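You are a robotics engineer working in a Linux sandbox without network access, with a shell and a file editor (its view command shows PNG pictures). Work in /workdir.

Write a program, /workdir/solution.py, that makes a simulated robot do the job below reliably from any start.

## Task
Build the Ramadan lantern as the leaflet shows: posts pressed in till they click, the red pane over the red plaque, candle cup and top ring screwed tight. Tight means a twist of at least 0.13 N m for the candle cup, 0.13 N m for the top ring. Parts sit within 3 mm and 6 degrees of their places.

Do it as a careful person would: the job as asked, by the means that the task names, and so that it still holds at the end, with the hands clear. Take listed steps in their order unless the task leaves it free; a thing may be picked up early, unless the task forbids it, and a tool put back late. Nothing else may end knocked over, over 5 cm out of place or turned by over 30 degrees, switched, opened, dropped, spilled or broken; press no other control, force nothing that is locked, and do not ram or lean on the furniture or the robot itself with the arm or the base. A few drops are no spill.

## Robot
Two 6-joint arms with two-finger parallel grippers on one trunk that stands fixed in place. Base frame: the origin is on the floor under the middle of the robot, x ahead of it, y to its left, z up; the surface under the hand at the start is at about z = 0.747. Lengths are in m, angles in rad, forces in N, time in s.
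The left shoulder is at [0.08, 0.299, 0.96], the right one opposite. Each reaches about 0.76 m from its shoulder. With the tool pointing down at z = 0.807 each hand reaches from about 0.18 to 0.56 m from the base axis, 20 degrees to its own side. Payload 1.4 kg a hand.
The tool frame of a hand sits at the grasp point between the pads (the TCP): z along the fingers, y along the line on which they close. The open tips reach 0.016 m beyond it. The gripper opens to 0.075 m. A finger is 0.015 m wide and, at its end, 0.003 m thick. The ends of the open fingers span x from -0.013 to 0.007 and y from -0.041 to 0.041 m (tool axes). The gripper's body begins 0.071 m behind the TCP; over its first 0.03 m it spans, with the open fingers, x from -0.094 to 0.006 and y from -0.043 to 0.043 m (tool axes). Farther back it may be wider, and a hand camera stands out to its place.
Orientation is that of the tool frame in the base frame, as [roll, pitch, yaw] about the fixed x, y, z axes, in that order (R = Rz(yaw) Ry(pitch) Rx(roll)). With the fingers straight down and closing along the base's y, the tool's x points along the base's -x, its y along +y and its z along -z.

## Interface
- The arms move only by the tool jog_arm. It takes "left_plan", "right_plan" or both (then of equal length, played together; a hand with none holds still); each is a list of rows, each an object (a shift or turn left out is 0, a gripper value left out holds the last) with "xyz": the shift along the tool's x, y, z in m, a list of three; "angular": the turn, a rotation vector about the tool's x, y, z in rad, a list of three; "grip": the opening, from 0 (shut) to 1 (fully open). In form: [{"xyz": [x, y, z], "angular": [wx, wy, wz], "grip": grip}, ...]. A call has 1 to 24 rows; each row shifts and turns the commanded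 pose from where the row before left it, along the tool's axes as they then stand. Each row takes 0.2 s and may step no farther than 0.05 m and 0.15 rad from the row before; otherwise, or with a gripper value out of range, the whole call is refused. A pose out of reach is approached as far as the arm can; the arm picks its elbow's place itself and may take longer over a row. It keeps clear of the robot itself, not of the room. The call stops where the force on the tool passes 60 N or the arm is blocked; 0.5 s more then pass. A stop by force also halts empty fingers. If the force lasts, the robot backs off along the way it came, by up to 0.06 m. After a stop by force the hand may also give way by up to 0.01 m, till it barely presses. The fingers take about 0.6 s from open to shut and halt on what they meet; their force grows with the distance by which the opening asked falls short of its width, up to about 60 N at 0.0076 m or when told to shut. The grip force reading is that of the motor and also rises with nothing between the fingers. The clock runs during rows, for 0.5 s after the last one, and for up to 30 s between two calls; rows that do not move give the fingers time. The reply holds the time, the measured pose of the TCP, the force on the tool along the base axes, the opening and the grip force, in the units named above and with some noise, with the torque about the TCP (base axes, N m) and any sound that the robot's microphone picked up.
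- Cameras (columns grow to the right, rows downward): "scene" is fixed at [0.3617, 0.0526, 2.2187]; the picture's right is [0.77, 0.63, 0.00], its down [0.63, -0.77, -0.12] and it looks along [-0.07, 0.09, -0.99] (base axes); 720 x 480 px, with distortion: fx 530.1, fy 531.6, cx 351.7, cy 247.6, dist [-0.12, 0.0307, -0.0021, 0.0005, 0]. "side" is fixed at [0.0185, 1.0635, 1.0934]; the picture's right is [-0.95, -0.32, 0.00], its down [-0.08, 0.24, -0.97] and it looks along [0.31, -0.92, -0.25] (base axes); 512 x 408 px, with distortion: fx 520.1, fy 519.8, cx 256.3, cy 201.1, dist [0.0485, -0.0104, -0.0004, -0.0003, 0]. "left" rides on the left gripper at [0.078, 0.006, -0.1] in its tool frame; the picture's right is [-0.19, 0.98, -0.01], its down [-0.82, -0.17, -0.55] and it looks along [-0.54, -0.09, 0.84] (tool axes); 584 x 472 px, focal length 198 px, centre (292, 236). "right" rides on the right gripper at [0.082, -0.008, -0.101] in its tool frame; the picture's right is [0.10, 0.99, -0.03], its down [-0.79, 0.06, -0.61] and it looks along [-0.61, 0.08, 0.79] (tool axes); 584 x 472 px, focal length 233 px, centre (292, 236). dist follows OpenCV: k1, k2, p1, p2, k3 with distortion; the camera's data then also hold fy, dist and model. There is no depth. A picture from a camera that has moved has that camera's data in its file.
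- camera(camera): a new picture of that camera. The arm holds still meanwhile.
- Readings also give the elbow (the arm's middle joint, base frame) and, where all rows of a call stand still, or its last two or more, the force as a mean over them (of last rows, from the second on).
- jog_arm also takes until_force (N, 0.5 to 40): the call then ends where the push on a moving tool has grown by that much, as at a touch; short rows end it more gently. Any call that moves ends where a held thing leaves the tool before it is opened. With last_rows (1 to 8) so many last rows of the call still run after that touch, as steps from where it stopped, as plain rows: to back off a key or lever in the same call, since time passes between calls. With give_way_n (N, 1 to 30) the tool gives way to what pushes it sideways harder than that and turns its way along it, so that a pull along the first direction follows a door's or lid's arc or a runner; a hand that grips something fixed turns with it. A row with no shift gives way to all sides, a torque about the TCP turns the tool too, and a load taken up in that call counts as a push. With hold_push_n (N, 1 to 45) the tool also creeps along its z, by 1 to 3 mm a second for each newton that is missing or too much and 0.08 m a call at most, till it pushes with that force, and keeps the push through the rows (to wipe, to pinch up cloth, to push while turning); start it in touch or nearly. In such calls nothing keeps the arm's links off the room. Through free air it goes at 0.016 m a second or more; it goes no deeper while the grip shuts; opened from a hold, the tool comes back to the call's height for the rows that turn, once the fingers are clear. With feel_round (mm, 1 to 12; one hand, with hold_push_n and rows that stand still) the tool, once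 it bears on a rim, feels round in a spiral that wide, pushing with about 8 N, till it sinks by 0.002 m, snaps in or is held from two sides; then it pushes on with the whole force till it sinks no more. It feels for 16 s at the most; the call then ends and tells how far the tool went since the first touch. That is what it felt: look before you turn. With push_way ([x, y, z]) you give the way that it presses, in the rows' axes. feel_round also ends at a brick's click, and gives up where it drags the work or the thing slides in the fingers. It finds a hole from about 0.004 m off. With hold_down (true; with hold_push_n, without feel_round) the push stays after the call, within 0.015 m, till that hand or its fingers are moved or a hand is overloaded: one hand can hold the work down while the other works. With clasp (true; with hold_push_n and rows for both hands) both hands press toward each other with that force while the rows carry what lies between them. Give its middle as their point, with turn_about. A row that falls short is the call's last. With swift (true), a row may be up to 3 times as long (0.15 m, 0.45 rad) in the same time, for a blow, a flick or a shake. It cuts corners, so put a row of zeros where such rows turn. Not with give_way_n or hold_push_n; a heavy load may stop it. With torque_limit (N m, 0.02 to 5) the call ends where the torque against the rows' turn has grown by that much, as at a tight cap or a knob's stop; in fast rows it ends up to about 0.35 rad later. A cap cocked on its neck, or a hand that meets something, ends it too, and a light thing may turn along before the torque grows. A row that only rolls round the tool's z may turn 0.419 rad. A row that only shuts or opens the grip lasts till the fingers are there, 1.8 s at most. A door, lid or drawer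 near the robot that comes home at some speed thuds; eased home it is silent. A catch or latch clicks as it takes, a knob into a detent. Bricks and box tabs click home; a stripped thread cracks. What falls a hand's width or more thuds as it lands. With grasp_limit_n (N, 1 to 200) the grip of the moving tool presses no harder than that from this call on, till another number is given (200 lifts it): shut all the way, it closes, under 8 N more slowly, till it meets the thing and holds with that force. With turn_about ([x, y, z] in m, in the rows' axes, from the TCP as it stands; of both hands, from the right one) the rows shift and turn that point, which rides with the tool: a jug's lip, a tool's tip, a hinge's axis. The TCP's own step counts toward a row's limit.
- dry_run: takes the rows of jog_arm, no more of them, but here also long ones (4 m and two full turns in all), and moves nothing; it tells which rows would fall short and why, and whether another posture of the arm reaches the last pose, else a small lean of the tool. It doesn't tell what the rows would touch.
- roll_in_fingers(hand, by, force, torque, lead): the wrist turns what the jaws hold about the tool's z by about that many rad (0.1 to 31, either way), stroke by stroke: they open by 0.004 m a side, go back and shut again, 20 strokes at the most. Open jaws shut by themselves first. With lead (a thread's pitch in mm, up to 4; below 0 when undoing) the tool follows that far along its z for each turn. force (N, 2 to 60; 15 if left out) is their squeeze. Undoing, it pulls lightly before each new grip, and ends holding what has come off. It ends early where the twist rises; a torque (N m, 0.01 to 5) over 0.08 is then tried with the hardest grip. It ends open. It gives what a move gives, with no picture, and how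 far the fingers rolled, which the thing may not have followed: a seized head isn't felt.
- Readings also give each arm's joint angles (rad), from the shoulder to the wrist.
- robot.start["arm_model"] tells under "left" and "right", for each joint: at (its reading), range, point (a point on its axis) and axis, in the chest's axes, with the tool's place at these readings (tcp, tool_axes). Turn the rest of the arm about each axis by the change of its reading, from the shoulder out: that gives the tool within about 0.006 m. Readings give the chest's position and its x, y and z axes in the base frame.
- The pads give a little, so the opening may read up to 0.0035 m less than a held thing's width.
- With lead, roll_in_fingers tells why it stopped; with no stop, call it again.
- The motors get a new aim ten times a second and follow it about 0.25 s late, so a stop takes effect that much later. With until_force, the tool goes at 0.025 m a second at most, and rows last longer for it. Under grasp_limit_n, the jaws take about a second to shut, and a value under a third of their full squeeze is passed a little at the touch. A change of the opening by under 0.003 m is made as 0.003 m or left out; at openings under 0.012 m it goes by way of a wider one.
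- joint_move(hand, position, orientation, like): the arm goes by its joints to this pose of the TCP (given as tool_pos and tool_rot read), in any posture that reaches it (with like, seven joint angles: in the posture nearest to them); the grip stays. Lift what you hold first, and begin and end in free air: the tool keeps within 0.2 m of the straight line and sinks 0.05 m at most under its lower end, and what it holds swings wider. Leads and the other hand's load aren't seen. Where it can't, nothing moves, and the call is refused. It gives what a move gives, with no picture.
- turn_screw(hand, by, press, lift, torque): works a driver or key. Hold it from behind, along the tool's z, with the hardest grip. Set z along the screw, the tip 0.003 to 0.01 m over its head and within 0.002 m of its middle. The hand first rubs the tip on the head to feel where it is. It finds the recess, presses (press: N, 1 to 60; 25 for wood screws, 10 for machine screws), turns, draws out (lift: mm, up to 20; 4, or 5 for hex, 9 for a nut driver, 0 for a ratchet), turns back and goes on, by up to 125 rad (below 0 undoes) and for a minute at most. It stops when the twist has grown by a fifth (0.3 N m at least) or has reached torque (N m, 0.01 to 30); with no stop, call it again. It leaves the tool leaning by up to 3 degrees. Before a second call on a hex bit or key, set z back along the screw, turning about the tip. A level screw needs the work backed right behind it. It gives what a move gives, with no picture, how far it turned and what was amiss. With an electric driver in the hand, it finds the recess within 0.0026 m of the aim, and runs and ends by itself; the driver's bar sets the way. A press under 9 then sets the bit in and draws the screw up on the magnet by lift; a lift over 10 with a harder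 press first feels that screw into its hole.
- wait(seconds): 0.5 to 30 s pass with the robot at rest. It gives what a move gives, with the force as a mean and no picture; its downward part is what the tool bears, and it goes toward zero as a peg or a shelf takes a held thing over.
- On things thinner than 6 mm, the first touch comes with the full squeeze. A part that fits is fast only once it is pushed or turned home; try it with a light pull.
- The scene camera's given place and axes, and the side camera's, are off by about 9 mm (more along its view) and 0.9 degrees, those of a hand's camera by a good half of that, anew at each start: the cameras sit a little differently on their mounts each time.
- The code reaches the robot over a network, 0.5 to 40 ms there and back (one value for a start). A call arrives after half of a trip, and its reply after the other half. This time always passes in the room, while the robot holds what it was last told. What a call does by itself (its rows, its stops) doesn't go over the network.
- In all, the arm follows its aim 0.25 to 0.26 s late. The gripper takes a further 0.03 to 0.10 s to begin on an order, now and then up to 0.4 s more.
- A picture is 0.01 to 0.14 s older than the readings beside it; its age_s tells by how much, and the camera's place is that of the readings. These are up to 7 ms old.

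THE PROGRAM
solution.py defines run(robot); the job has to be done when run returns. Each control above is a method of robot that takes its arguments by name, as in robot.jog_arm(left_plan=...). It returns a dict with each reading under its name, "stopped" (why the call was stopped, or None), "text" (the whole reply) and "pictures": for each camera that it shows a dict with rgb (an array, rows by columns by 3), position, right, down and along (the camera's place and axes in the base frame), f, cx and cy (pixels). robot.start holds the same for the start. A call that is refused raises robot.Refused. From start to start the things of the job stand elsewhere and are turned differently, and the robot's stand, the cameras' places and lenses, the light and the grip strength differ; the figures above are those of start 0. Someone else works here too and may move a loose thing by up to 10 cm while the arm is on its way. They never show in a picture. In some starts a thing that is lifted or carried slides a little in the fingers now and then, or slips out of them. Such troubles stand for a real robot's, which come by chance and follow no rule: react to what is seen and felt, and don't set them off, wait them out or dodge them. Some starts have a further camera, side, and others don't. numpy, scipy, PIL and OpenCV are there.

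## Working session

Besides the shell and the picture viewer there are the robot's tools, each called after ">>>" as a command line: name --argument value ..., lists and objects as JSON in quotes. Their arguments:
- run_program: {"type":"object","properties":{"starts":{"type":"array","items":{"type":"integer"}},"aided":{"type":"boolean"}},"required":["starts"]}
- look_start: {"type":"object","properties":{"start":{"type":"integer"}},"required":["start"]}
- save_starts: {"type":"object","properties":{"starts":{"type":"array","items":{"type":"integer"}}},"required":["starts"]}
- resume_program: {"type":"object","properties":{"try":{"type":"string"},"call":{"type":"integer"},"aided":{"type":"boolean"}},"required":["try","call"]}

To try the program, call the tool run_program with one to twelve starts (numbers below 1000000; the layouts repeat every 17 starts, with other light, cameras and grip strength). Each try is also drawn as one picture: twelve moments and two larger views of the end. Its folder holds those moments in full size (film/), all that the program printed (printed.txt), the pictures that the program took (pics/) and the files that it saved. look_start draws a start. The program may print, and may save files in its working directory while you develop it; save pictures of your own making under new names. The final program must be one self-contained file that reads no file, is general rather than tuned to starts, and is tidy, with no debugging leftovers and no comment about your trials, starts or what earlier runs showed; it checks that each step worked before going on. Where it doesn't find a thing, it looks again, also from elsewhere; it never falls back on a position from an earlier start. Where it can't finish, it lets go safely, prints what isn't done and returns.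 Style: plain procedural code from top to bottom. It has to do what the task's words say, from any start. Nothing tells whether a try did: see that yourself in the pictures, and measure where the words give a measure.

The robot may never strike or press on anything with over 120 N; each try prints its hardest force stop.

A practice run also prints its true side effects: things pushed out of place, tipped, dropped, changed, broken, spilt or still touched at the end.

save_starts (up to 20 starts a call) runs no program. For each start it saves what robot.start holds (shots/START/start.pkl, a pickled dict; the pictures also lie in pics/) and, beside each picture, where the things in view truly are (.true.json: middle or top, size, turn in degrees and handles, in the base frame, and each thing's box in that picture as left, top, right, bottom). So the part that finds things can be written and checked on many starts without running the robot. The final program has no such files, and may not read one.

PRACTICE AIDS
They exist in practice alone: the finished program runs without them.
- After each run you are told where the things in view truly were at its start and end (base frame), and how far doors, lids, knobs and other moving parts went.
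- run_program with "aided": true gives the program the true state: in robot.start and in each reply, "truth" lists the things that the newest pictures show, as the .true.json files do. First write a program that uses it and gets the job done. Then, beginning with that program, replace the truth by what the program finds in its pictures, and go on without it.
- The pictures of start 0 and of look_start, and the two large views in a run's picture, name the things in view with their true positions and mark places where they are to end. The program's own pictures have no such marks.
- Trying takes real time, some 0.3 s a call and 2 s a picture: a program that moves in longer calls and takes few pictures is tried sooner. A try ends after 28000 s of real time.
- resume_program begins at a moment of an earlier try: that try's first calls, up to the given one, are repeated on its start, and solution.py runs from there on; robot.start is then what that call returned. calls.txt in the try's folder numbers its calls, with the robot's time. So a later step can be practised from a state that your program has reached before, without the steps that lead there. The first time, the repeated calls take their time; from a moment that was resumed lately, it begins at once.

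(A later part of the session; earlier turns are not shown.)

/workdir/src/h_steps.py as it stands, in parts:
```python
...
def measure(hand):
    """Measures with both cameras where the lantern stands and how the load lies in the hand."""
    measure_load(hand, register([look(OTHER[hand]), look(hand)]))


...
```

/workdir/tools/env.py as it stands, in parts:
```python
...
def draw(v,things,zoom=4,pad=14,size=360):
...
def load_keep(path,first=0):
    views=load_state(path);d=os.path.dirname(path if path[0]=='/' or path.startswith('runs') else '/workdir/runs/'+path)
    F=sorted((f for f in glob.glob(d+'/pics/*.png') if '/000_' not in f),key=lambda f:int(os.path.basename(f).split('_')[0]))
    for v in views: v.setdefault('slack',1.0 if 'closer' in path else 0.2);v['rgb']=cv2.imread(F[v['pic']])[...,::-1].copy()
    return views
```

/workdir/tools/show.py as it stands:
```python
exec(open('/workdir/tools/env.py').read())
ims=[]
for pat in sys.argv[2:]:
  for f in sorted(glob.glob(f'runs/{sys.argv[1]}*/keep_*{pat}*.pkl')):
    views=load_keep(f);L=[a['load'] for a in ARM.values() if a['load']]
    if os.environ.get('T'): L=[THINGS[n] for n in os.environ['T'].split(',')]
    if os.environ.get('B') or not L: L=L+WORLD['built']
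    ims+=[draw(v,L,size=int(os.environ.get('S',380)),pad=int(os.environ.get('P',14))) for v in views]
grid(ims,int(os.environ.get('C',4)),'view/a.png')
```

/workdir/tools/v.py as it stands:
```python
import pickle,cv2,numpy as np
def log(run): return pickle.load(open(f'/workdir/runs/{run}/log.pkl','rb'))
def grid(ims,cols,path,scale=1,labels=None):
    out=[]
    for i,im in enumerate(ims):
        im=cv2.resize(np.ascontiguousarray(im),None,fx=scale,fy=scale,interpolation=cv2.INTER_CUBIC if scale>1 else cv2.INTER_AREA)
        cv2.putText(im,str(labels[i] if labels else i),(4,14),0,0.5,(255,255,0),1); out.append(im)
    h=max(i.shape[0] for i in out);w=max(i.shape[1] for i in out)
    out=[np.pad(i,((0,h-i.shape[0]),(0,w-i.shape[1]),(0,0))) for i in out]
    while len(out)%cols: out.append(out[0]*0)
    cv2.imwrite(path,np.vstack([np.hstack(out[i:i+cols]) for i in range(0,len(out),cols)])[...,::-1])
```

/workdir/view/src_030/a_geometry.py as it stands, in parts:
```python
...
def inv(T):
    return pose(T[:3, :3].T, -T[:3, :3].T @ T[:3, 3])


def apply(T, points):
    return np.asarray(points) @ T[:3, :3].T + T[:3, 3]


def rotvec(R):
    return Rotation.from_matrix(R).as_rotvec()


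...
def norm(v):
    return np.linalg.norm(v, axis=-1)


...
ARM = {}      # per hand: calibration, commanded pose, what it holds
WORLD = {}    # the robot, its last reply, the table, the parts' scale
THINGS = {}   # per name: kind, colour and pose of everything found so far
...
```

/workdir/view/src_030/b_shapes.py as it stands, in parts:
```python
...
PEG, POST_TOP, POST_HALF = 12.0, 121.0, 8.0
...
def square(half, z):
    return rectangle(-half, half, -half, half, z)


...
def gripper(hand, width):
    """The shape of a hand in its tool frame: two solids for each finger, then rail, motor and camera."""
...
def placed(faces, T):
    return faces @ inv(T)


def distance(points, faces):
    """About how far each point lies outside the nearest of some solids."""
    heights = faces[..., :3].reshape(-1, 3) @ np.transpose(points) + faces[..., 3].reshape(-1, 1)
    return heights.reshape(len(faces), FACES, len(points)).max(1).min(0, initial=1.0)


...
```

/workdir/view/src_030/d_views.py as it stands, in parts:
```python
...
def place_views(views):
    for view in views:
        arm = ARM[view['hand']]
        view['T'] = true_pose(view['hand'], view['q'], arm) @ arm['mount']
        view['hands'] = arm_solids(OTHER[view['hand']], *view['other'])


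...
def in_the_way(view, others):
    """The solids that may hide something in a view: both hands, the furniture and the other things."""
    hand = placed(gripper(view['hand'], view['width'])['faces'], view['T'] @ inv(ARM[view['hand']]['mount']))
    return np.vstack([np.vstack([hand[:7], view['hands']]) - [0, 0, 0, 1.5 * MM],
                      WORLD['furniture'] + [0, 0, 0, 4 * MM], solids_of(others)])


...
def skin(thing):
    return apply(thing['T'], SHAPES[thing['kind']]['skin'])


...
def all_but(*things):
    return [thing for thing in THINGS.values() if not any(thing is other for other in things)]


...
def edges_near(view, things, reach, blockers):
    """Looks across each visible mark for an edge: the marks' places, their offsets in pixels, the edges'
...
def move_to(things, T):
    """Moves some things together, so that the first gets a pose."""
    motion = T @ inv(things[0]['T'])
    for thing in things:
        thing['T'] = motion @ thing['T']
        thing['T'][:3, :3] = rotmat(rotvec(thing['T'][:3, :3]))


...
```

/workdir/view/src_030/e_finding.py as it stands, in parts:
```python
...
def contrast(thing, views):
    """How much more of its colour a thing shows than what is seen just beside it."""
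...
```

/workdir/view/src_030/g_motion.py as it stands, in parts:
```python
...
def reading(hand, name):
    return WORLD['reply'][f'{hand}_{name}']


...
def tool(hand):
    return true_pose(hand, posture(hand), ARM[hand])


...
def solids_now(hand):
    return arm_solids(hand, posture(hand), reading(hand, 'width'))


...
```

View /workdir/view/a.png

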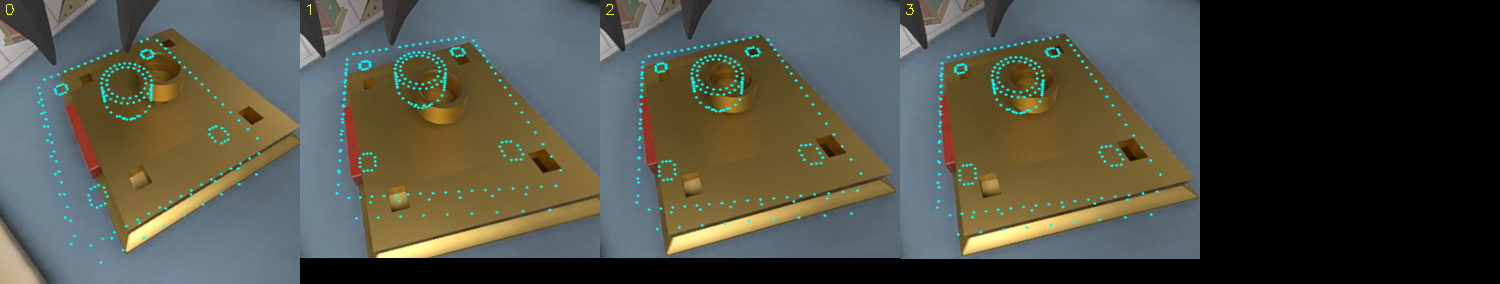

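```bash
cd /workdir; ls runs/031_start40/film; sed -n 268,288p runs/031_start40/calls.txt | cut -c1-250; cat > tools/u2.py <<'E'
exec(open('/workdir/tools/env.py').read())
views=load_keep('031_start40/keep_0303_lantern.pkl')
grid([v['rgb'][::-1,::-1] for v in views],3,'view/a.png')
print(WORLD['table'],THINGS['plinth']['T'])
E
python3 tools/u2.py
```

```text
00_0s.png
01_24s.png
02_51s.png
03_76s.png
04_99s.png
05_133s.png
06_202s.png
07_258s.png
08_320s.png
09_394s.png
10_499s.png
11_605s.png
268 408.3 s jog_arm
269 408.4 s camera
270 409.1 s jog_arm
271 409.9 s jog_arm
272 411.3 s jog_arm
273 414.8 s jog_arm
274 415.5 s jog_arm
275 416.5 s jog_arm
276 417.2 s jog_arm
277 417.9 s jog_arm
278 418.6 s jog_arm
279 419.4 s jog_arm
280 420.1 s jog_arm
281 420.8 s jog_arm
282 421.5 s jog_arm
283 422.3 s jog_arm
284 423.2 s jog_arm
285 424.3 s jog_arm
286 424.3 s camera
287 426.8 s jog_arm
288 427.9 s jog_arm
0.7491080239164474 [[-1.   -0.09 -0.    0.34]
 [ 0.09 -1.   -0.    0.47]
 [-0.   -0.    1.    0.75]
 [ 0.    0.    0.    1.  ]]
```

View /workdir/view/a.png

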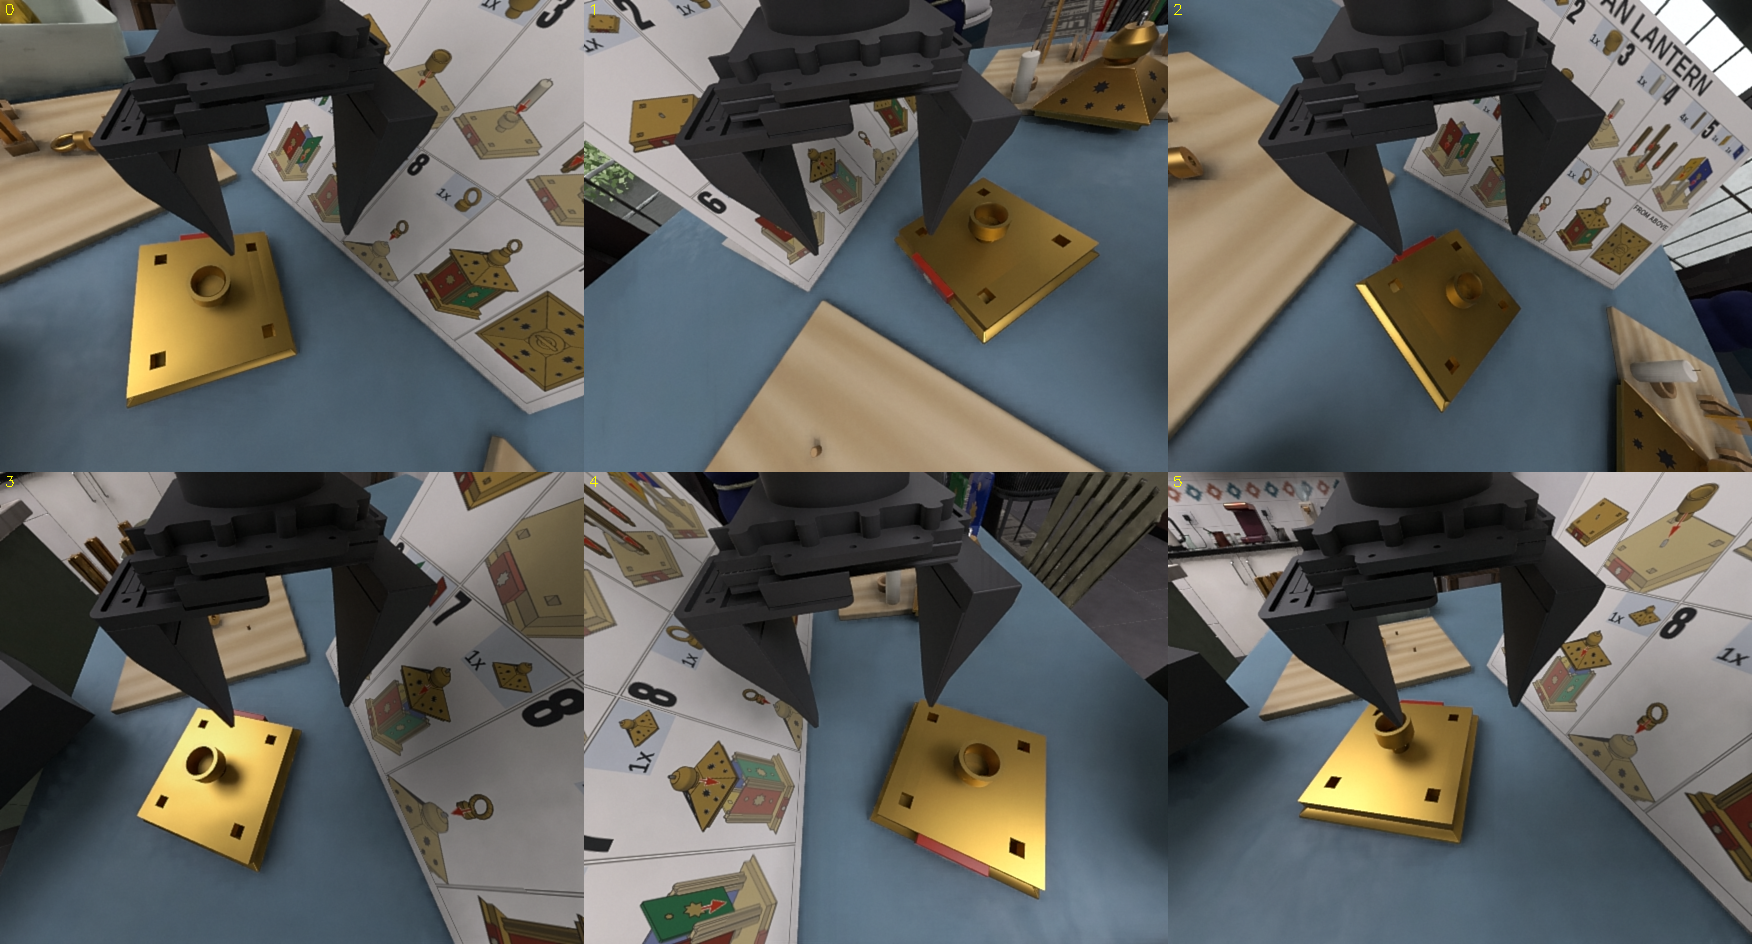

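```bash
cd /workdir; sed -n '/== post 1/,/== post 4/p' runs/031_start37/log.txt | grep -v TRUE | cut -c1-130 | head -90; B=1 S=300 C=6 python3 tools/show.py 031_start37 047 048 049 050 051 052 053 054 2>&1 | tail -3
```

```text
#447 == post 1: sim 631s real 1032s cpu 104s pics 108
#456 closer post 4 0.991 [ 3.72 -1.98  7.7 ] [ 0.17 -0.13  1.15]
#456 option 0.198 left 15.0
#459 pregrasp 0.803 0.498 [ 0.99 -0.04 -0.02]
#465 gripped 0.016 F [-0.12 -0.29 -0.24] M [0.0, -0.02, -0.03] w 0.015
#471 == overpost 4: sim 679s real 1082s cpu 107s pics 113
#473    lantern right 0 0.765 [-0.25  0.18 -0.65] [-0.06  0.16 -0.04]
#473    lantern left 0 0.844 [-0.82  0.47 -0.28] [0.15 0.07 0.49]
#473    held 0 0.696 [-0.58 -0.97 -0.32] [-0.32  0.31 -0.51]
#482    lantern right 0 0.79 [ 0.27  0.56 -0.46] [-0.06  0.17  0.1 ]
#482    lantern left 44 0.472 [ -9.62 -10.19   4.57] [-0.99 -0.22  4.18]
#482    held 9 0.551 [-6.51 11.04 -3.22] [ 8.08  3.32 -1.53]
Trouble: the post 4 has slid in the jaws.
#482 == trouble482: sim 684s real 1097s cpu 110s pics 117
#489 == overpost 4: sim 712s real 1138s cpu 112s pics 118
#491    lantern right 8 0.674 [ 8.77  6.96 -4.56] [ 0.95 -1.07 -4.99]
#491    lantern left 0 0.863 [0.21 1.85 0.77] [-0.18  0.74  0.45]
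#491    held 5 0.581 [ 7.19 -5.03  1.18] [-1.21 -3.52  1.19]
#498    lantern right 0 0.785 [2.35 3.2  0.57] [0.22 0.5  0.33]
#498    lantern left 2 0.82 [-2.37 -3.09 -0.42] [ 0.01 -0.19 -0.37]
#498    held 2 0.632 [ 0.72 -3.01 -4.75] [-1.53 -0.46  0.69]
#498    at [ 1.55 -2.65 -0.36]
#503    tap [-0.54 -0.36 -4.18] F [-0.5  0.8  1.2] M [0.05, 0.08, -0.02] w 0.015
#505    lantern right 0 0.766 [ 0.04  0.14 -0.03] [-0.01  0.03 -0.02]
#505    lantern left 0 0.819 [ 0.25 -0.12 -0.15] [-0.03  0.06 -0.12]
#505    held 1 0.632 [-0.31 -2.62 -3.01] [-2.84 -0.07  0.41]
#505    seen [-0.54 -3.13 -7.12]
#508    lantern right 0 0.788 [-0.09 -0.11 -0.03] [-0.05  0.04  0.01]
#508    lantern left 0 0.813 [-0.27  0.48  0.34] [ 0.05 -0.04  0.1 ]
#508    held 4 0.595 [-0.21 -1.94 -1.09] [-1.64  0.39  0.36]
#508    at [-0.68  0.73  3.21]
#516    tap [ 0.88  5.37 -3.18] F [-0.2 -0.8  0.7] M [-0.02, -0.11, 0.02] w 0.015
#518    lantern right 0 0.81 [-0.03 -0.04  0.01] [-0.01 -0.   -0.03]
#518    lantern left 0 0.805 [-0.53  0.75 -0.48] [0.08 0.05 0.05]
#518    held 4 0.596 [ 0.73 -9.48 -3.23] [-4.45 -0.29  0.12]
#518    seen [ 1.98 -3.24 -6.13]
#521    lantern right 0 0.801 [0.01 0.01 0.03] [ 0.   -0.01  0.03]
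#521    lantern left 0 0.765 [ 0.54 -0.51  0.42] [-0.1  -0.04 -0.04]
#521    held 3 0.608 [ 0.12 -0.11  1.37] [ 3.02 -0.28  0.24]
#521    at [ 0.43 -1.31  4.26]
#529    tap [ 0.72 -0.3  -3.77] F [-1.2 -0.7 -0.2] M [0.04, 0.01, -0.02] w 0.015
#531    lantern right 0 0.788 [ 0.34  0.04 -0.19] [-0.09  0.02 -0.16]
#531    lantern left 0 0.803 [-0.5  -0.04 -0.35] [0.13 0.04 0.24]
#531    held 5 0.588 [ 0.2  -1.66 -0.24] [ 1.29 -0.24  0.14]
#531    seen [ 0.79 -1.91 -3.53]
#532    down [ 2.46 -1.37  0.29] F [-1.3  0.4  1.9] M [0.01, 0.09, -0.03] w 0.015
#533    press 6 F [-1.8 -0.6  3.8] M [0.02, 0.07, -0.04] w 0.015
#534    press 11 F [-3.5 -0.4 -1.1] M [-0.02, -0.09, 0.0] w 0.015
#535    press 17 F [-4.1 -0.4 -1.2] M [-0.01, -0.03, 0.01] w 0.015
#536    press 24 F [1.5 0.6 0.2] M [0.0, 0.02, -0.02] w 0.015
#537    press 32 F [-0.7  0.  -0.5] M [0.01, -0.02, 0.01] w 0.015
#538    press 40 F [ 2.3 -0.1  0.7] M [0.06, -0.01, -0.01] w 0.015
#539    press 48 F [2.4 1.6 1.1] M [0.03, -0.03, -0.03] w 0.015
Trouble: the post 4 doesn't click.
#540 == trouble540: sim 750s real 1205s cpu 115s pics 132
#547 == overpost 4: sim 772s real 1234s cpu 116s pics 133
#549    lantern right 0 0.77 [ 2.25  0.43 -0.34] [ 0.02 -0.39 -0.11]
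#549    lantern left 0 0.826 [-1.82  0.17  0.28] [0.06 0.25 0.5 ]
#549    held 1 0.637 [ -0.4  -10.02   1.7 ] [-7.23  0.35 -0.7 ]
#553    lantern right 2 0.738 [ 0.18  0.04 -0.  ] [ 0.04 -0.01 -0.04]
#553    lantern left 0 0.787 [-0.04 -0.58 -0.02] [-0.01  0.03  0.07]
#553    held 0 0.752 [  0.2  -12.36  -0.17] [-6.96 -0.05 -0.38]
Trouble: the post 4 has slid in the jaws.
#553 == trouble553: sim 774s real 1239s cpu 116s pics 137
#560 == overpost 4: sim 794s real 1265s cpu 117s pics 138
#562    lantern right 0 0.807 [ 1.48 -0.86  0.86] [-0.11 -0.21 -0.59]
#562    lantern left 0 0.781 [-1.11 -0.12 -0.98] [0.11 0.24 0.34]
#562    held 0 0.835 [-0.56 -9.5  -0.54] [-7.99  0.4   0.01]
#568    lantern right 0 0.823 [ 0.08 -0.03  0.04] [ 0.   -0.01 -0.  ]
#568    lantern left 2 0.744 [-0.51  1.26  0.68] [-0.15 -0.07  0.34]
#568    held 0 0.895 [-0.36 -1.45  1.02] [-1.47  0.07  0.19]
#568    at [ 0.53 -2.28  4.77]
#572    tap [ 1.97  3.15 -1.26] F [-0.7  0.3  2.8] M [-0.06, 0.08, -0.04] w 0.015
#574    lantern right 0 0.813 [ 0.11  0.12 -0.03] [-0.03 -0.02  0.02]
#574    lantern left 44 0.568 [-0.56 -2.22 -0.85] [ 0.62 -0.79 -0.23]
#574    held 0 0.881 [ 0.23 -1.25  0.3 ] [ 0.71 -0.16 -0.32]
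#574    seen [ 1.49  4.11 -0.55]
#577    lantern right 0 0.804 [-0.01 -0.06  0.02] [-0.  0. -0.]
#577    lantern left 4 0.716 [0.81 0.94 0.65] [-0.62  0.92  0.06]
#577    held 0 0.882 [-0.    0.26 -0.95] [-1.35  0.22  0.36]
#577    at [-0.85 -0.29  2.88]
#582    tap [ 0.77 -0.9  -4.08] F [-0.1  0.   1.4] M [0.0, 0.05, 0.01] w 0.015
#584    lantern right 0 0.802 [-0.03 -0.18  0.05] [-0.07 -0.01  0.05]
#584    lantern left 0 0.768 [ 0.07 -0.11 -0.39] [ 0.12  0.05 -0.04]
#584    held 0 0.855 [-0.24  1.25  0.16] [ 0.33 -0.02  0.06]
#584    seen [ 0.34  0.59 -3.65]
#585    down [0.48 0.92 0.99] F [-1.4  0.3  1.7] M [-0.09, 0.1, -0.01] w 0.015
#586    press 6 F [ 1.3 -0.1  8.1] M [-0.07, 0.11, -0.05] w 0.015
#587    press 11 F [-0.4 -0.3 11. ] M [-0.03, 0.02, -0.04] w 0.015
#588    press 17 F [-1.5 -0.5 20.4] M [-0.07, 0.09, 0.0] w 0.015
```

View /workdir/view/a.png

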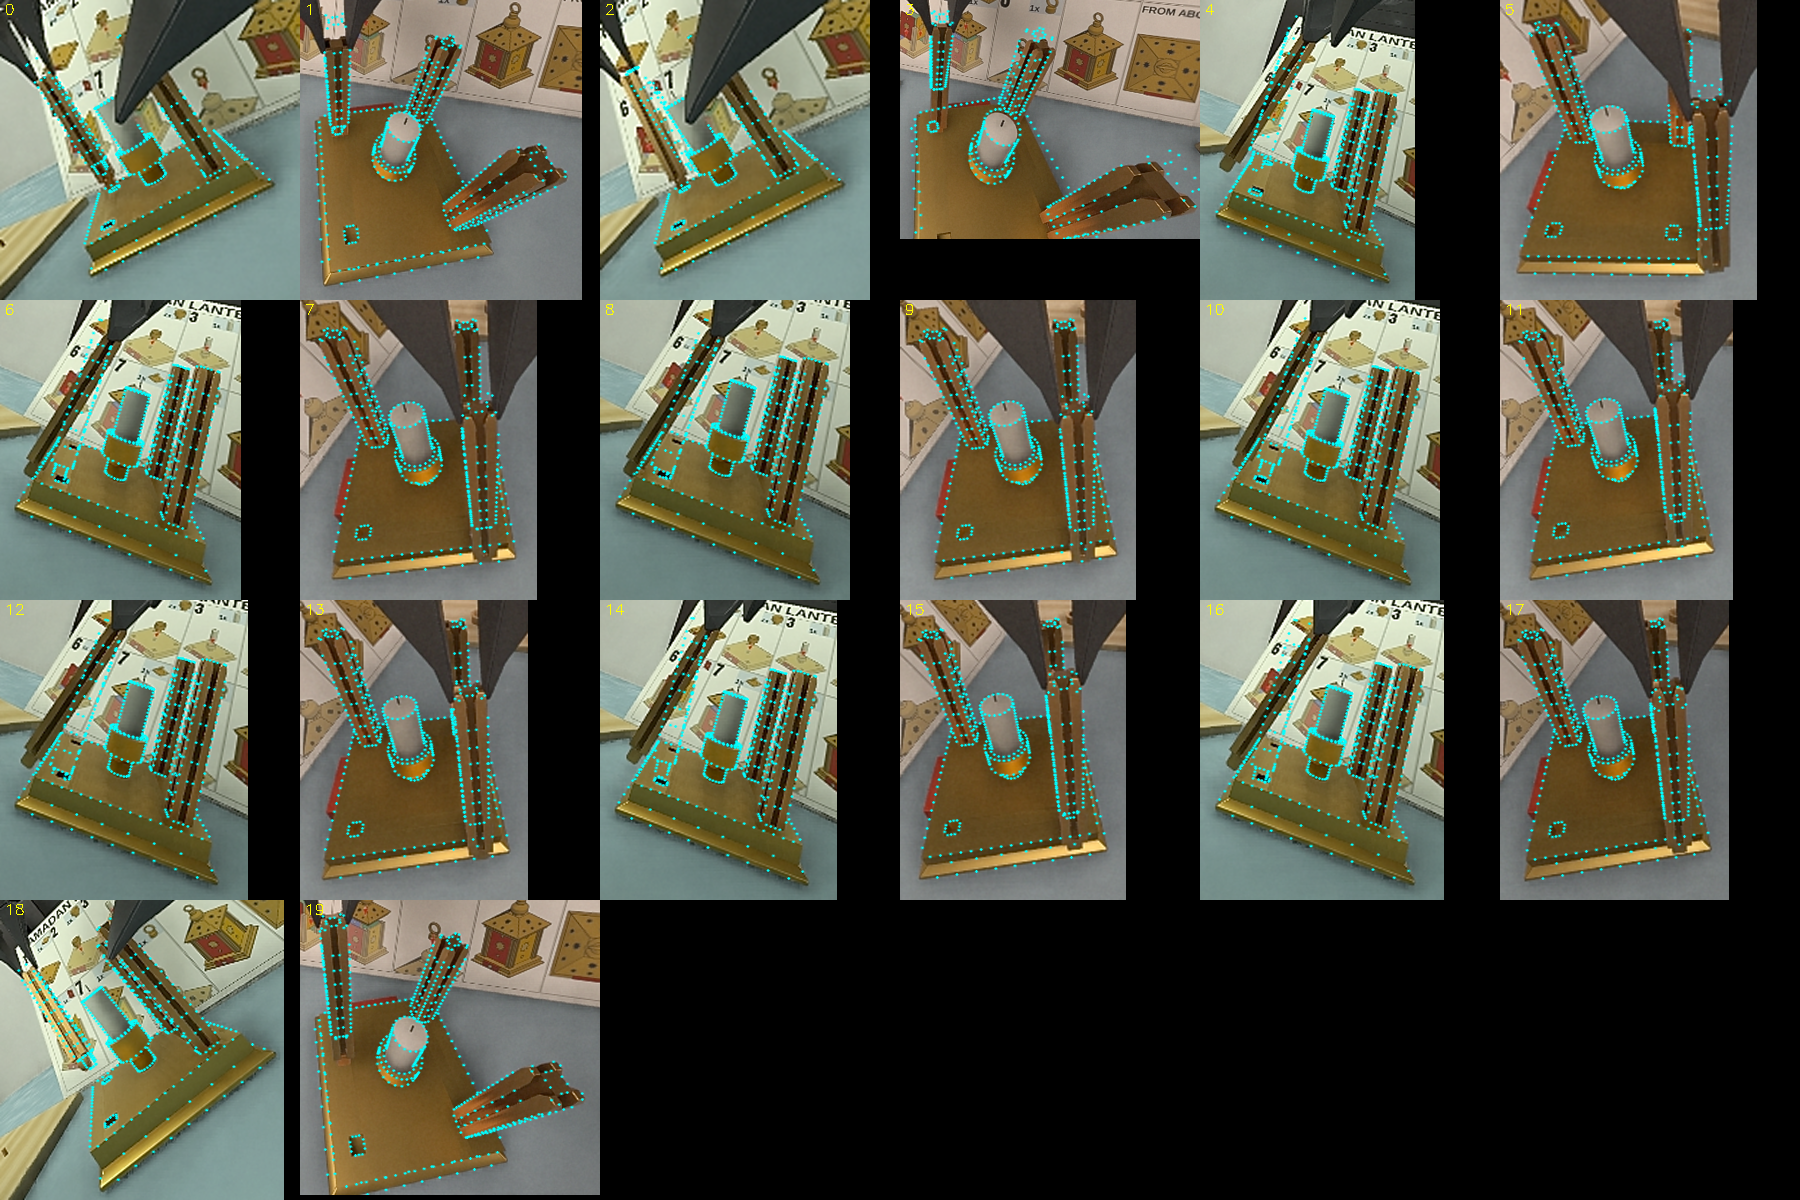

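```bash
cd /workdir; cat > tools/u2.py <<'E'
exec(open('/workdir/tools/env.py').read())
load_keep('031_start37/keep_0473_measure.pkl');P0=THINGS['plinth']['T'];H0=THINGS['post 4']['hold']
print(reading('left','force'),reading('right','force'))
views=load_keep('031_start37/keep_0482_measure.pkl');place_views(views);move_to(WORLD['built'],P0)
print(reading('left','force'),reading('left','wrist_torque'),reading('right','force'),ARM['left']['lag'],(tool('left')-ARM['left']['goal'])[:3,3]*1000,np.degrees(rotvec((inv(tool('left'))@ARM['left']['goal'])[:3,:3])))
t=THINGS['post 4'];t['T']=tool('left')@H0
g=gripper('left',0.016)
for k,s in enumerate(g['solids']):
    print(k,{b['name']:round(1000*distance(skin(b),placed(g['faces'][k:k+1],tool('left'))).min()) for b in WORLD['built']},round(1000*distance(apply(tool('left'),s),solids_now('right')).min()))
for b in WORLD['built'][3:]: print(apply(inv(views[1]['T'])@b['T'],square(8,POST_TOP)*WORLD['mm'])*1000)
grid([draw(v,WORLD['built']+[t],size=800,pad=300) for v in views],2,'view/a.png')
E
python3 tools/u2.py
```

```text
[-1.0, 0.1, 0.4] [-1.9, -1.1, 0.0]
[-0.4, 5.8, 22.0] [0.15, 0.11, -0.12] [-1.6, -1.7, 1.3] [ 0.    0.02  0.01  0.07 -0.07 -0.01] [11.73  7.84  1.56] [-1.27  3.24  0.54]
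0 {'plinth': 84, 'cup': 57, 'candle': 49, 'post 2': 81, 'post 1': 55} 230
1 {'plinth': 114, 'cup': 87, 'candle': 56, 'post 2': 81, 'post 1': 58} 201
2 {'plinth': 84, 'cup': 57, 'candle': 49, 'post 2': 81, 'post 1': 75} 236
3 {'plinth': 114, 'cup': 87, 'candle': 56, 'post 2': 81, 'post 1': 76} 225
4 {'plinth': 138, 'cup': 121, 'candle': 85, 'post 2': 81, 'post 1': 67} 177
5 {'plinth': 175, 'cup': 150, 'candle': 118, 'post 2': 148, 'post 1': 94} 214
6 {'plinth': 165, 'cup': 148, 'candle': 112, 'post 2': 116, 'post 1': 94} 158
7 {'plinth': 134, 'cup': 136, 'candle': 115, 'post 2': 65, 'post 1': 131} 117
8 {'plinth': 204, 'cup': 184, 'candle': 147, 'post 2': 106, 'post 1': 126} 117
[[-77.53 -46.81  78.49]
 [-79.28 -56.61  65.96]
 [-95.18 -55.5   67.31]
 [-93.44 -45.7   79.83]]
[[-68.36   4.63 144.26]
 [-70.11  -5.17 131.73]
 [-86.01  -4.05 133.08]
 [-84.27   5.74 145.61]]
```

View /workdir/view/a.png

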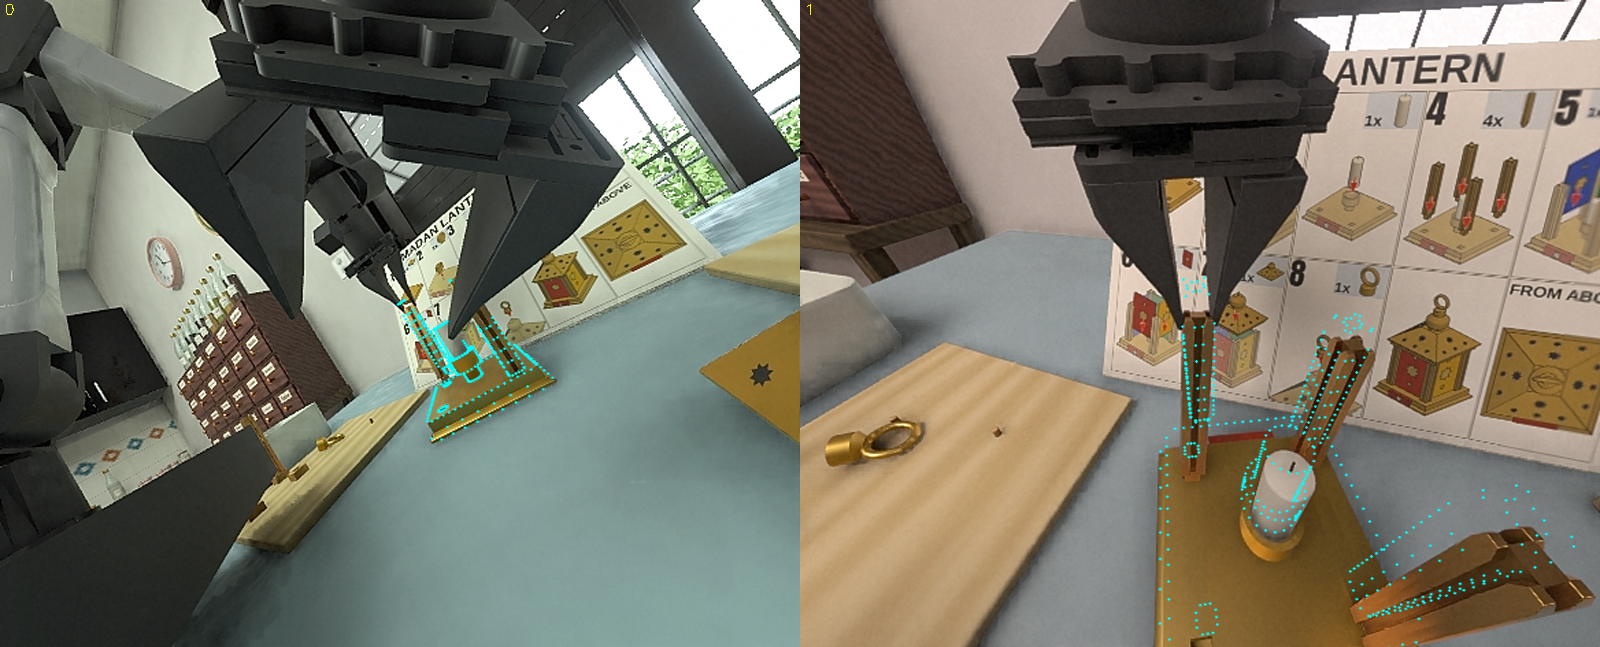

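```bash
cd /workdir; cat > tools/sl.py <<'E'
import glob,re,sys,numpy as np
for f in sorted(glob.glob('/workdir/runs/*/log.txt')):
    if len(sys.argv)>1 and f.split('/')[3][:3]<sys.argv[1]: continue
    cur='';out=[];n=0
    for l in open(f):
        w=l.replace('[',' ').replace(']',' ').split()
        if len(w)>2 and w[1]=='closer': cur=w[2]
        if len(w)>2 and w[1]=='gripped': n+=1
        if 'slipped' in l and l.startswith('Trouble'): out.append(f'{cur} OUT')
        if len(w)>8 and w[1]=='held':
            v=np.array(w[-6:],float)
            if np.linalg.norm(v[:3])>4.5 or abs(v[3:5]).max()>4: out.append(f'{cur}{w[0]} {v[:3].round().astype(int)}{v[3:5].round().astype(int)}')
    print(f.split('/')[3],n,'; '.join(out[:7]))
E
python3 tools/sl.py; grep -l "slipped\|left the" runs/*/log.txt runs/*/printed.txt; grep -h -i "left the\|leaves" runs/*/printed.txt runs/*/log.txt | cut -c1-250 | head
```

```text
028_start18 2 
028_start19 3 
028_start22 1 
028_start34 3 post#489 [4 0 3][ 0 -4]
029_start19 12 ring#793 [ 2 -5  1][-12   1]
029_start34 13 ring#897 [ 1 -5  4][-12   2]
030_start21 16 candle#333 [8 2 1][ 2 -2]; yellow#592 [10  0  9][-1 -8]; yellow#601 [0 0 1][0 5]; green#712 [ 13  -2 -13][ -1 -12]; blue#805 [5 1 5][ 0 -1]; red#913 [10 -1  9][ 0 -6]
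030_start25 13 blue#584 [-6  0  5][0 1]; yellow#642 [2 0 8][ 0 -1]; yellow#646 [6 0 1][0 0]; green#705 [ 0 -1 -5][0 0]; green#730 [ 1  0 -5][0 0]; red#797 [-3  0  5][0 1]
031_start35 13 ring#849 [ 1 -4  3][0 3]
031_start37 13 post#482 [-7 11 -3][8 3]; post#491 [ 7 -5  1][-1 -4]; post#498 [ 1 -3 -5][-2  0]; post#518 [ 1 -9 -3][-4  0]; post#549 [  0 -10   2][-7  0]; post#553 [  0 -12   0][-7  0]; post#562 [ -1 -10  -1][-8  0]
031_start40 1 
031_start41 14 ring#857 [ 0 -2  5][-2 -2]
runs/026_start17/printed.txt
runs/027_start17/printed.txt
#315    >> {'stopped': 'stopped in row 8 (left hand): the held thing left the tool; the commanded pose is now the measured one', 'stopped in row 8 (left hand)': 'the held thing left the tool; the commanded pose is now the measured one'}
RuntimeError: the left arm stopped: stopped in row 8 (left hand): the held thing left the tool; the commanded pose is now the measured one
#433    >> {'stopped': 'stopped in row 7 (left hand): the held thing left the tool; the commanded pose is now the measured one', 'heard': 'thud', 'stopped in row 7 (left hand)': 'the held thing left the tool; the commanded pose is now the measured on
RuntimeError: the left arm stopped: stopped in row 7 (left hand): the held thing left the tool; the commanded pose is now the measured one
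```

```bash
cd /workdir; sed -n '/== overroof/,/== roof/p' runs/031_start41/log.txt | cut -c1-150 | head -32;  T=roof S=380 C=4 python3 tools/show.py 031_start41 07[34]*meas 07[45]*seated 2>&1 | tail -3
```

```text
#732 == overroof: sim 1072s real 1622s cpu 174s pics 191
#734    lantern left 8 0.668 [-1.47 -0.63 -4.15] [0.73 0.09 0.2 ]
#734    lantern right 4 0.715 [1.3  1.54 1.2 ] [-0.64  0.08 -0.03]
#734    held 2 0.625 [ 0.5   0.9  -0.67] [-0.37 -0.3  -0.35]
#739    lantern left 7 0.686 [ 0.33 -1.28 -1.76] [-0.61 -0.07  0.03]
#739    lantern right 5 0.708 [ 0.7  -0.05  2.63] [ 0.3   0.32 -0.37]
#739    held 1 0.642 [ 0.08 -0.14  0.99] [ 0.16 -0.06  0.03]
#739    at [-1.08  1.62  4.84]
#745    tap [ 0.61 -1.47 -5.95] F [ 2.9  4.2 -0.9] M [-0.04, -0.01, -0.03] w 0.042
#747    lantern left 1 0.754 [-0.17  0.39  1.08] [ 0.12 -0.04 -0.07]
#747    lantern right 8 0.676 [ 0.38 -0.51  0.64] [0.15 0.09 0.07]
#747    held 0 0.669 [-0.31  0.13  0.42] [0.26 0.12 0.18]
#747    seen [ 0.21 -0.56 -7.25]
#748    down [ 0.38 -0.62 -0.01] F [2.6 5.2 3.1] M [-0.1, -0.18, 0.0] w 0.042
#752    lantern left 2 0.747 [ 0.13 -0.15 -0.05] [ 0.05  0.04 -0.03]
#752    lantern right 8 0.674 [-6.5  -1.22 -4.34] [ 0.35 -1.77  0.29]
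#752 seated roof 0.474 [10.01 -1.23  2.71] [-0.81  2.26 -0.14]
Trouble: the roof doesn't sit right.
#752 == trouble752: sim 1088s real 1650s cpu 180s pics 199
#761 closer roof 0.59 [-0.24 -2.34  6.44] [-0.41  0.76 -0.23]
#767 closer roof 0.981 [ 0.24 -0.23 -1.72] [ 0.94 -0.55  0.12]
#767 option 0.149 right 25.0
#771 pregrasp 0.687 0.448 [0.67 0.46 1.59]
#779 gripped 0.043 F [1.18 1.84 1.55] M [-0.15, 0.08, 0.01] w 0.042
#784 == overroof: sim 1140s real 1706s cpu 185s pics 207
#786    lantern left 7 0.681 [4.27 1.26 0.83] [0.2  1.55 0.01]
#786    lantern right 3 0.729 [0.78 1.03 2.12] [-0.45 -0.13  0.  ]
#786    held 0 0.688 [ 0.15  0.45 -0.89] [-0.18  0.54 -0.01]
#791    lantern left 3 0.735 [-0.07  0.25 -0.22] [ 0.14  0.1  -0.01]
#791    lantern right 3 0.728 [ 1.24 -1.26 -0.13] [-0.25  0.11 -0.07]
#791    held 0 0.727 [0.12 0.01 0.14] [-0.03 -0.07  0.07]
#791    at [-0.97  1.75  5.35]
```

View /workdir/view/a.png

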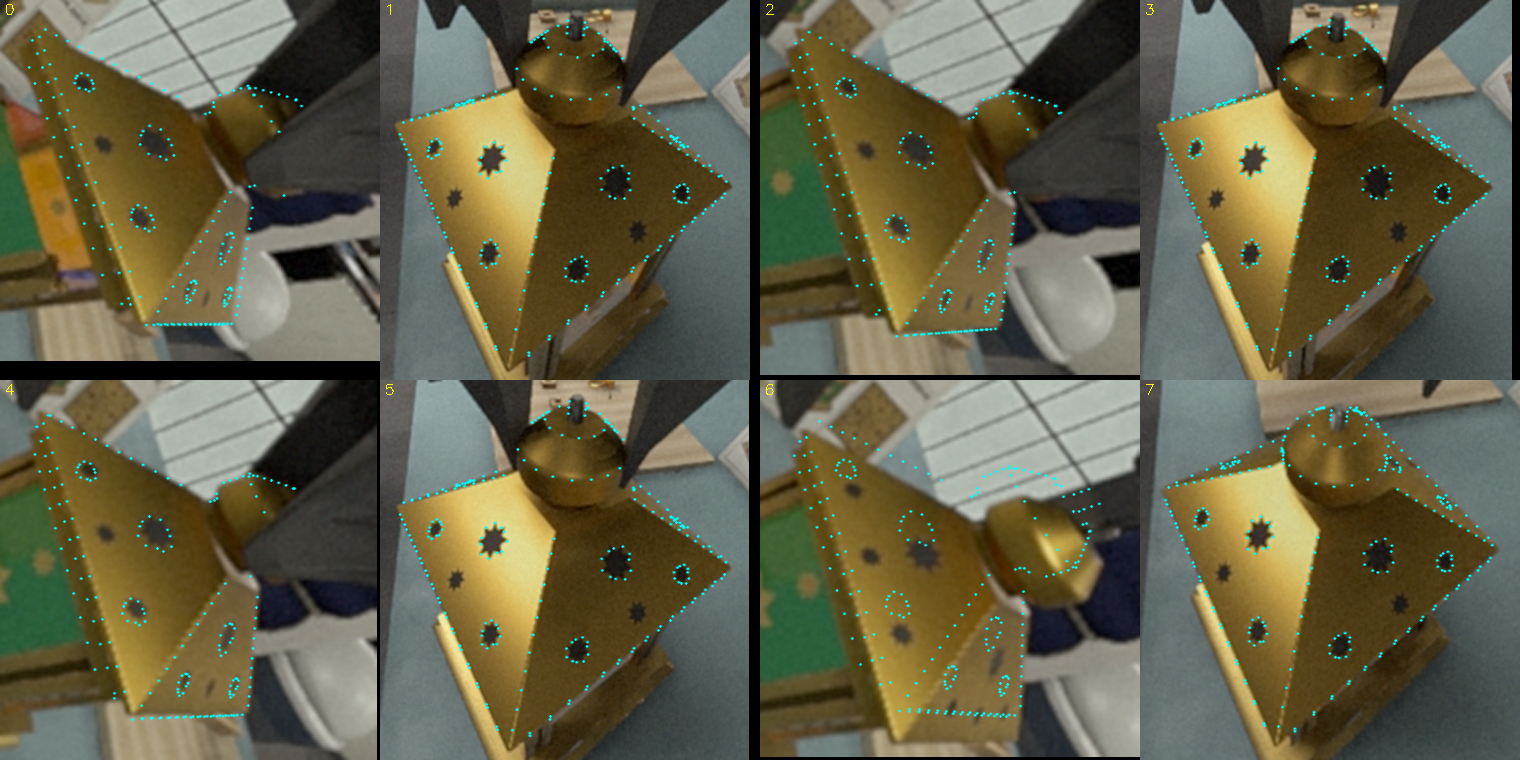

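```bash
cd /workdir; cat > tools/u3.py <<'E'
exec(open('/workdir/tools/env.py').read())
rows={}
for f in sorted(glob.glob('runs/0[23][901]_*/keep_*measure.pkl')):
    views=load_keep(f)
    if len(views)!=2: continue
    t=[a['load'] for a in ARM.values() if a['load']][0];T=t['T'];r=[]
    for v in views:
        e=edges_near(v,[t],1.5,in_the_way(v,all_but(t)))
        n=0 if e is None else len(e[1]);r+=[0 if e is None else (e[2]*(abs(e[1])<0.7)).sum()/(n+10),n,contrast(t,[v])]
    for v in views:
        e=edges_near(v,WORLD['built'],1.5,in_the_way(v,all_but(*WORLD['built'])))
        n=0 if e is None else len(e[1]);r+=[0 if e is None else (e[2]*(abs(e[1])<0.7)).sum()/(n+10),n]
    rows.setdefault(t['kind'],[]).append((r,f[5:-12].replace('_start','/').replace('keep_','')))
for k,R in rows.items():
    A=np.array([r for r,_ in R]);print(k,len(A));print(np.percentile(A,[0,10,50],axis=0))
    for r,f in R:
        if min(r[0],r[3])<0.48 or min(r[6],r[8])<0.56: print('   ',f,np.array(r))
E
python3 tools/u3.py
```

```text
cup 35
[[  0.46  28.     0.2    0.53  51.     0.01   0.76 124.     0.5   97.  ]
 [  0.54  38.8    0.29   0.58  53.     0.21   0.81 128.     0.72 107.6 ]
 [  0.61  47.     0.51   0.65  61.     0.43   0.87 137.     0.8  120.  ]]
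    030/21/0112 [  0.51  52.     0.7    0.68  63.     0.52   0.8  152.     0.5  128.  ]
    031/41/0121 [  0.46  42.     0.48   0.56  65.     0.58   0.76 131.     0.77 126.  ]
candle 21
[[  0.43  27.    -0.07   0.49  29.    -0.15   0.73 199.     0.65 183.  ]
 [  0.51  30.     0.01   0.53  31.    -0.04   0.75 203.     0.66 184.  ]
 [  0.64  42.     0.17   0.66  45.     0.12   0.8  214.     0.75 195.  ]]
    030/21/0333 [  0.43  57.     0.07   0.53  46.     0.04   0.85 214.     0.73 202.  ]
    030/21/0340 [  0.48  56.     0.1    0.49  42.     0.03   0.85 202.     0.73 215.  ]
post 111
[[  0.47  43.    -0.14   0.54  71.    -0.14   0.67 150.     0.47 160.  ]
 [  0.61  84.     0.09   0.63  76.    -0.05   0.71 236.     0.7  221.  ]
 [  0.77  89.     0.42   0.78  93.     0.37   0.8  295.     0.78 323.  ]]
    031/37/0482 [  0.48  80.    -0.14   0.54  98.     0.27   0.79 281.     0.47 323.  ]
    031/37/0518 [  0.47 104.     0.08   0.67 100.     0.     0.8  389.     0.82 339.  ]
    031/37/0531 [  0.47 102.     0.09   0.64 104.     0.01   0.8  393.     0.82 340.  ]
pane 94
[[  0.38  42.     0.04   0.52  54.    -0.11   0.67 229.     0.64 147.  ]
 [  0.6   56.3    0.45   0.65  64.     0.17   0.69 259.2    0.69 278.3 ]
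 [  0.72  76.     0.78   0.77  71.     0.33   0.79 443.5    0.81 401.  ]]
    030/21/0592 [  0.47  71.     0.67   0.75  66.     0.21   0.87 459.     0.76 357.  ]
    030/25/0642 [  0.42  92.     0.63   0.68  68.    -0.1    0.69 583.     0.73 552.  ]
    031/35/0590 [  0.38  44.     0.84   0.67  73.     0.35   0.79 460.     0.83 296.  ]
roof 26
[[  0.33 188.    -0.03   0.53 196.     0.17   0.66 154.     0.59  98.  ]
 [  0.48 197.     0.26   0.61 197.     0.23   0.71 237.5    0.67 119.  ]
 [  0.56 213.     0.54   0.73 228.     0.45   0.8  291.5    0.75 178.5 ]]
    031/35/0788 [  0.42 242.     0.39   0.57 230.     0.44   0.8  185.     0.75  99.  ]
    031/41/0734 [  0.33 202.     0.4    0.53 241.     0.55   0.66 399.     0.71 202.  ]
ring 28
[[  0.     0.    -0.13   0.38  44.     0.3    0.56 148.     0.41  89.  ]
 [  0.     0.    -0.07   0.5   46.7    0.31   0.58 150.     0.51  93.4 ]
 [  0.43  51.5    0.37   0.66  49.     0.51   0.7  248.     0.63 136.5 ]]
    029/19/0788 [  0.5   57.     0.4    0.38  54.     0.58   0.62 150.     0.49 184.  ]
    029/19/0793 [  0.4   66.     0.3    0.48  48.     0.56   0.62 150.     0.63 223.  ]
    029/19/0800 [  0.39  66.     0.4    0.54  49.     0.53   0.59 150.     0.51 247.  ]
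    029/19/0803 [  0.36  61.     0.37   0.53  49.     0.51   0.61 150.     0.62 243.  ]
    029/19/0820 [  0.36  74.     0.42   0.55  47.     0.54   0.58 148.     0.51 280.  ]
    029/34/0897 [  0.51  70.     0.54   0.51  48.     0.77   0.58 212.     0.41 227.  ]
    029/34/0904 [  0.48  51.     0.68   0.64  52.     0.66   0.56 212.     0.56 315.  ]
    029/34/0914 [  0.36  48.     0.72   0.38  48.     0.63   0.58 203.     0.54 312.  ]
    030/21/1032 [  0.     0.    -0.13   0.7   63.     0.34   0.7  422.     0.63  92.  ]
    030/21/1041 [  0.     0.    -0.07   0.67  63.     0.32   0.7  376.     0.69  94.  ]
    030/21/1051 [  0.     0.    -0.01   0.66  63.     0.33   0.74 367.     0.7   97.  ]
    030/21/1054 [  0.     0.    -0.09   0.65  63.     0.31   0.71 372.     0.7   94.  ]
    030/21/1064 [  0.     0.     0.     0.67  63.     0.33   0.72 362.     0.68  94.  ]
    030/21/1067 [  0.     0.    -0.04   0.7   63.     0.3    0.72 371.     0.66  97.  ]
    030/21/1077 [  0.     0.     0.     0.66  63.     0.32   0.71 359.     0.66  89.  ]
    030/21/1080 [  0.     0.    -0.06   0.72  63.     0.31   0.71 371.     0.66  91.  ]
    030/21/1090 [  0.     0.     0.     0.68  63.     0.31   0.7  361.     0.66 104.  ]
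    031/41/0861 [  0.45  56.     0.39   0.56  51.     0.51   0.66 250.     0.6  113.  ]
```

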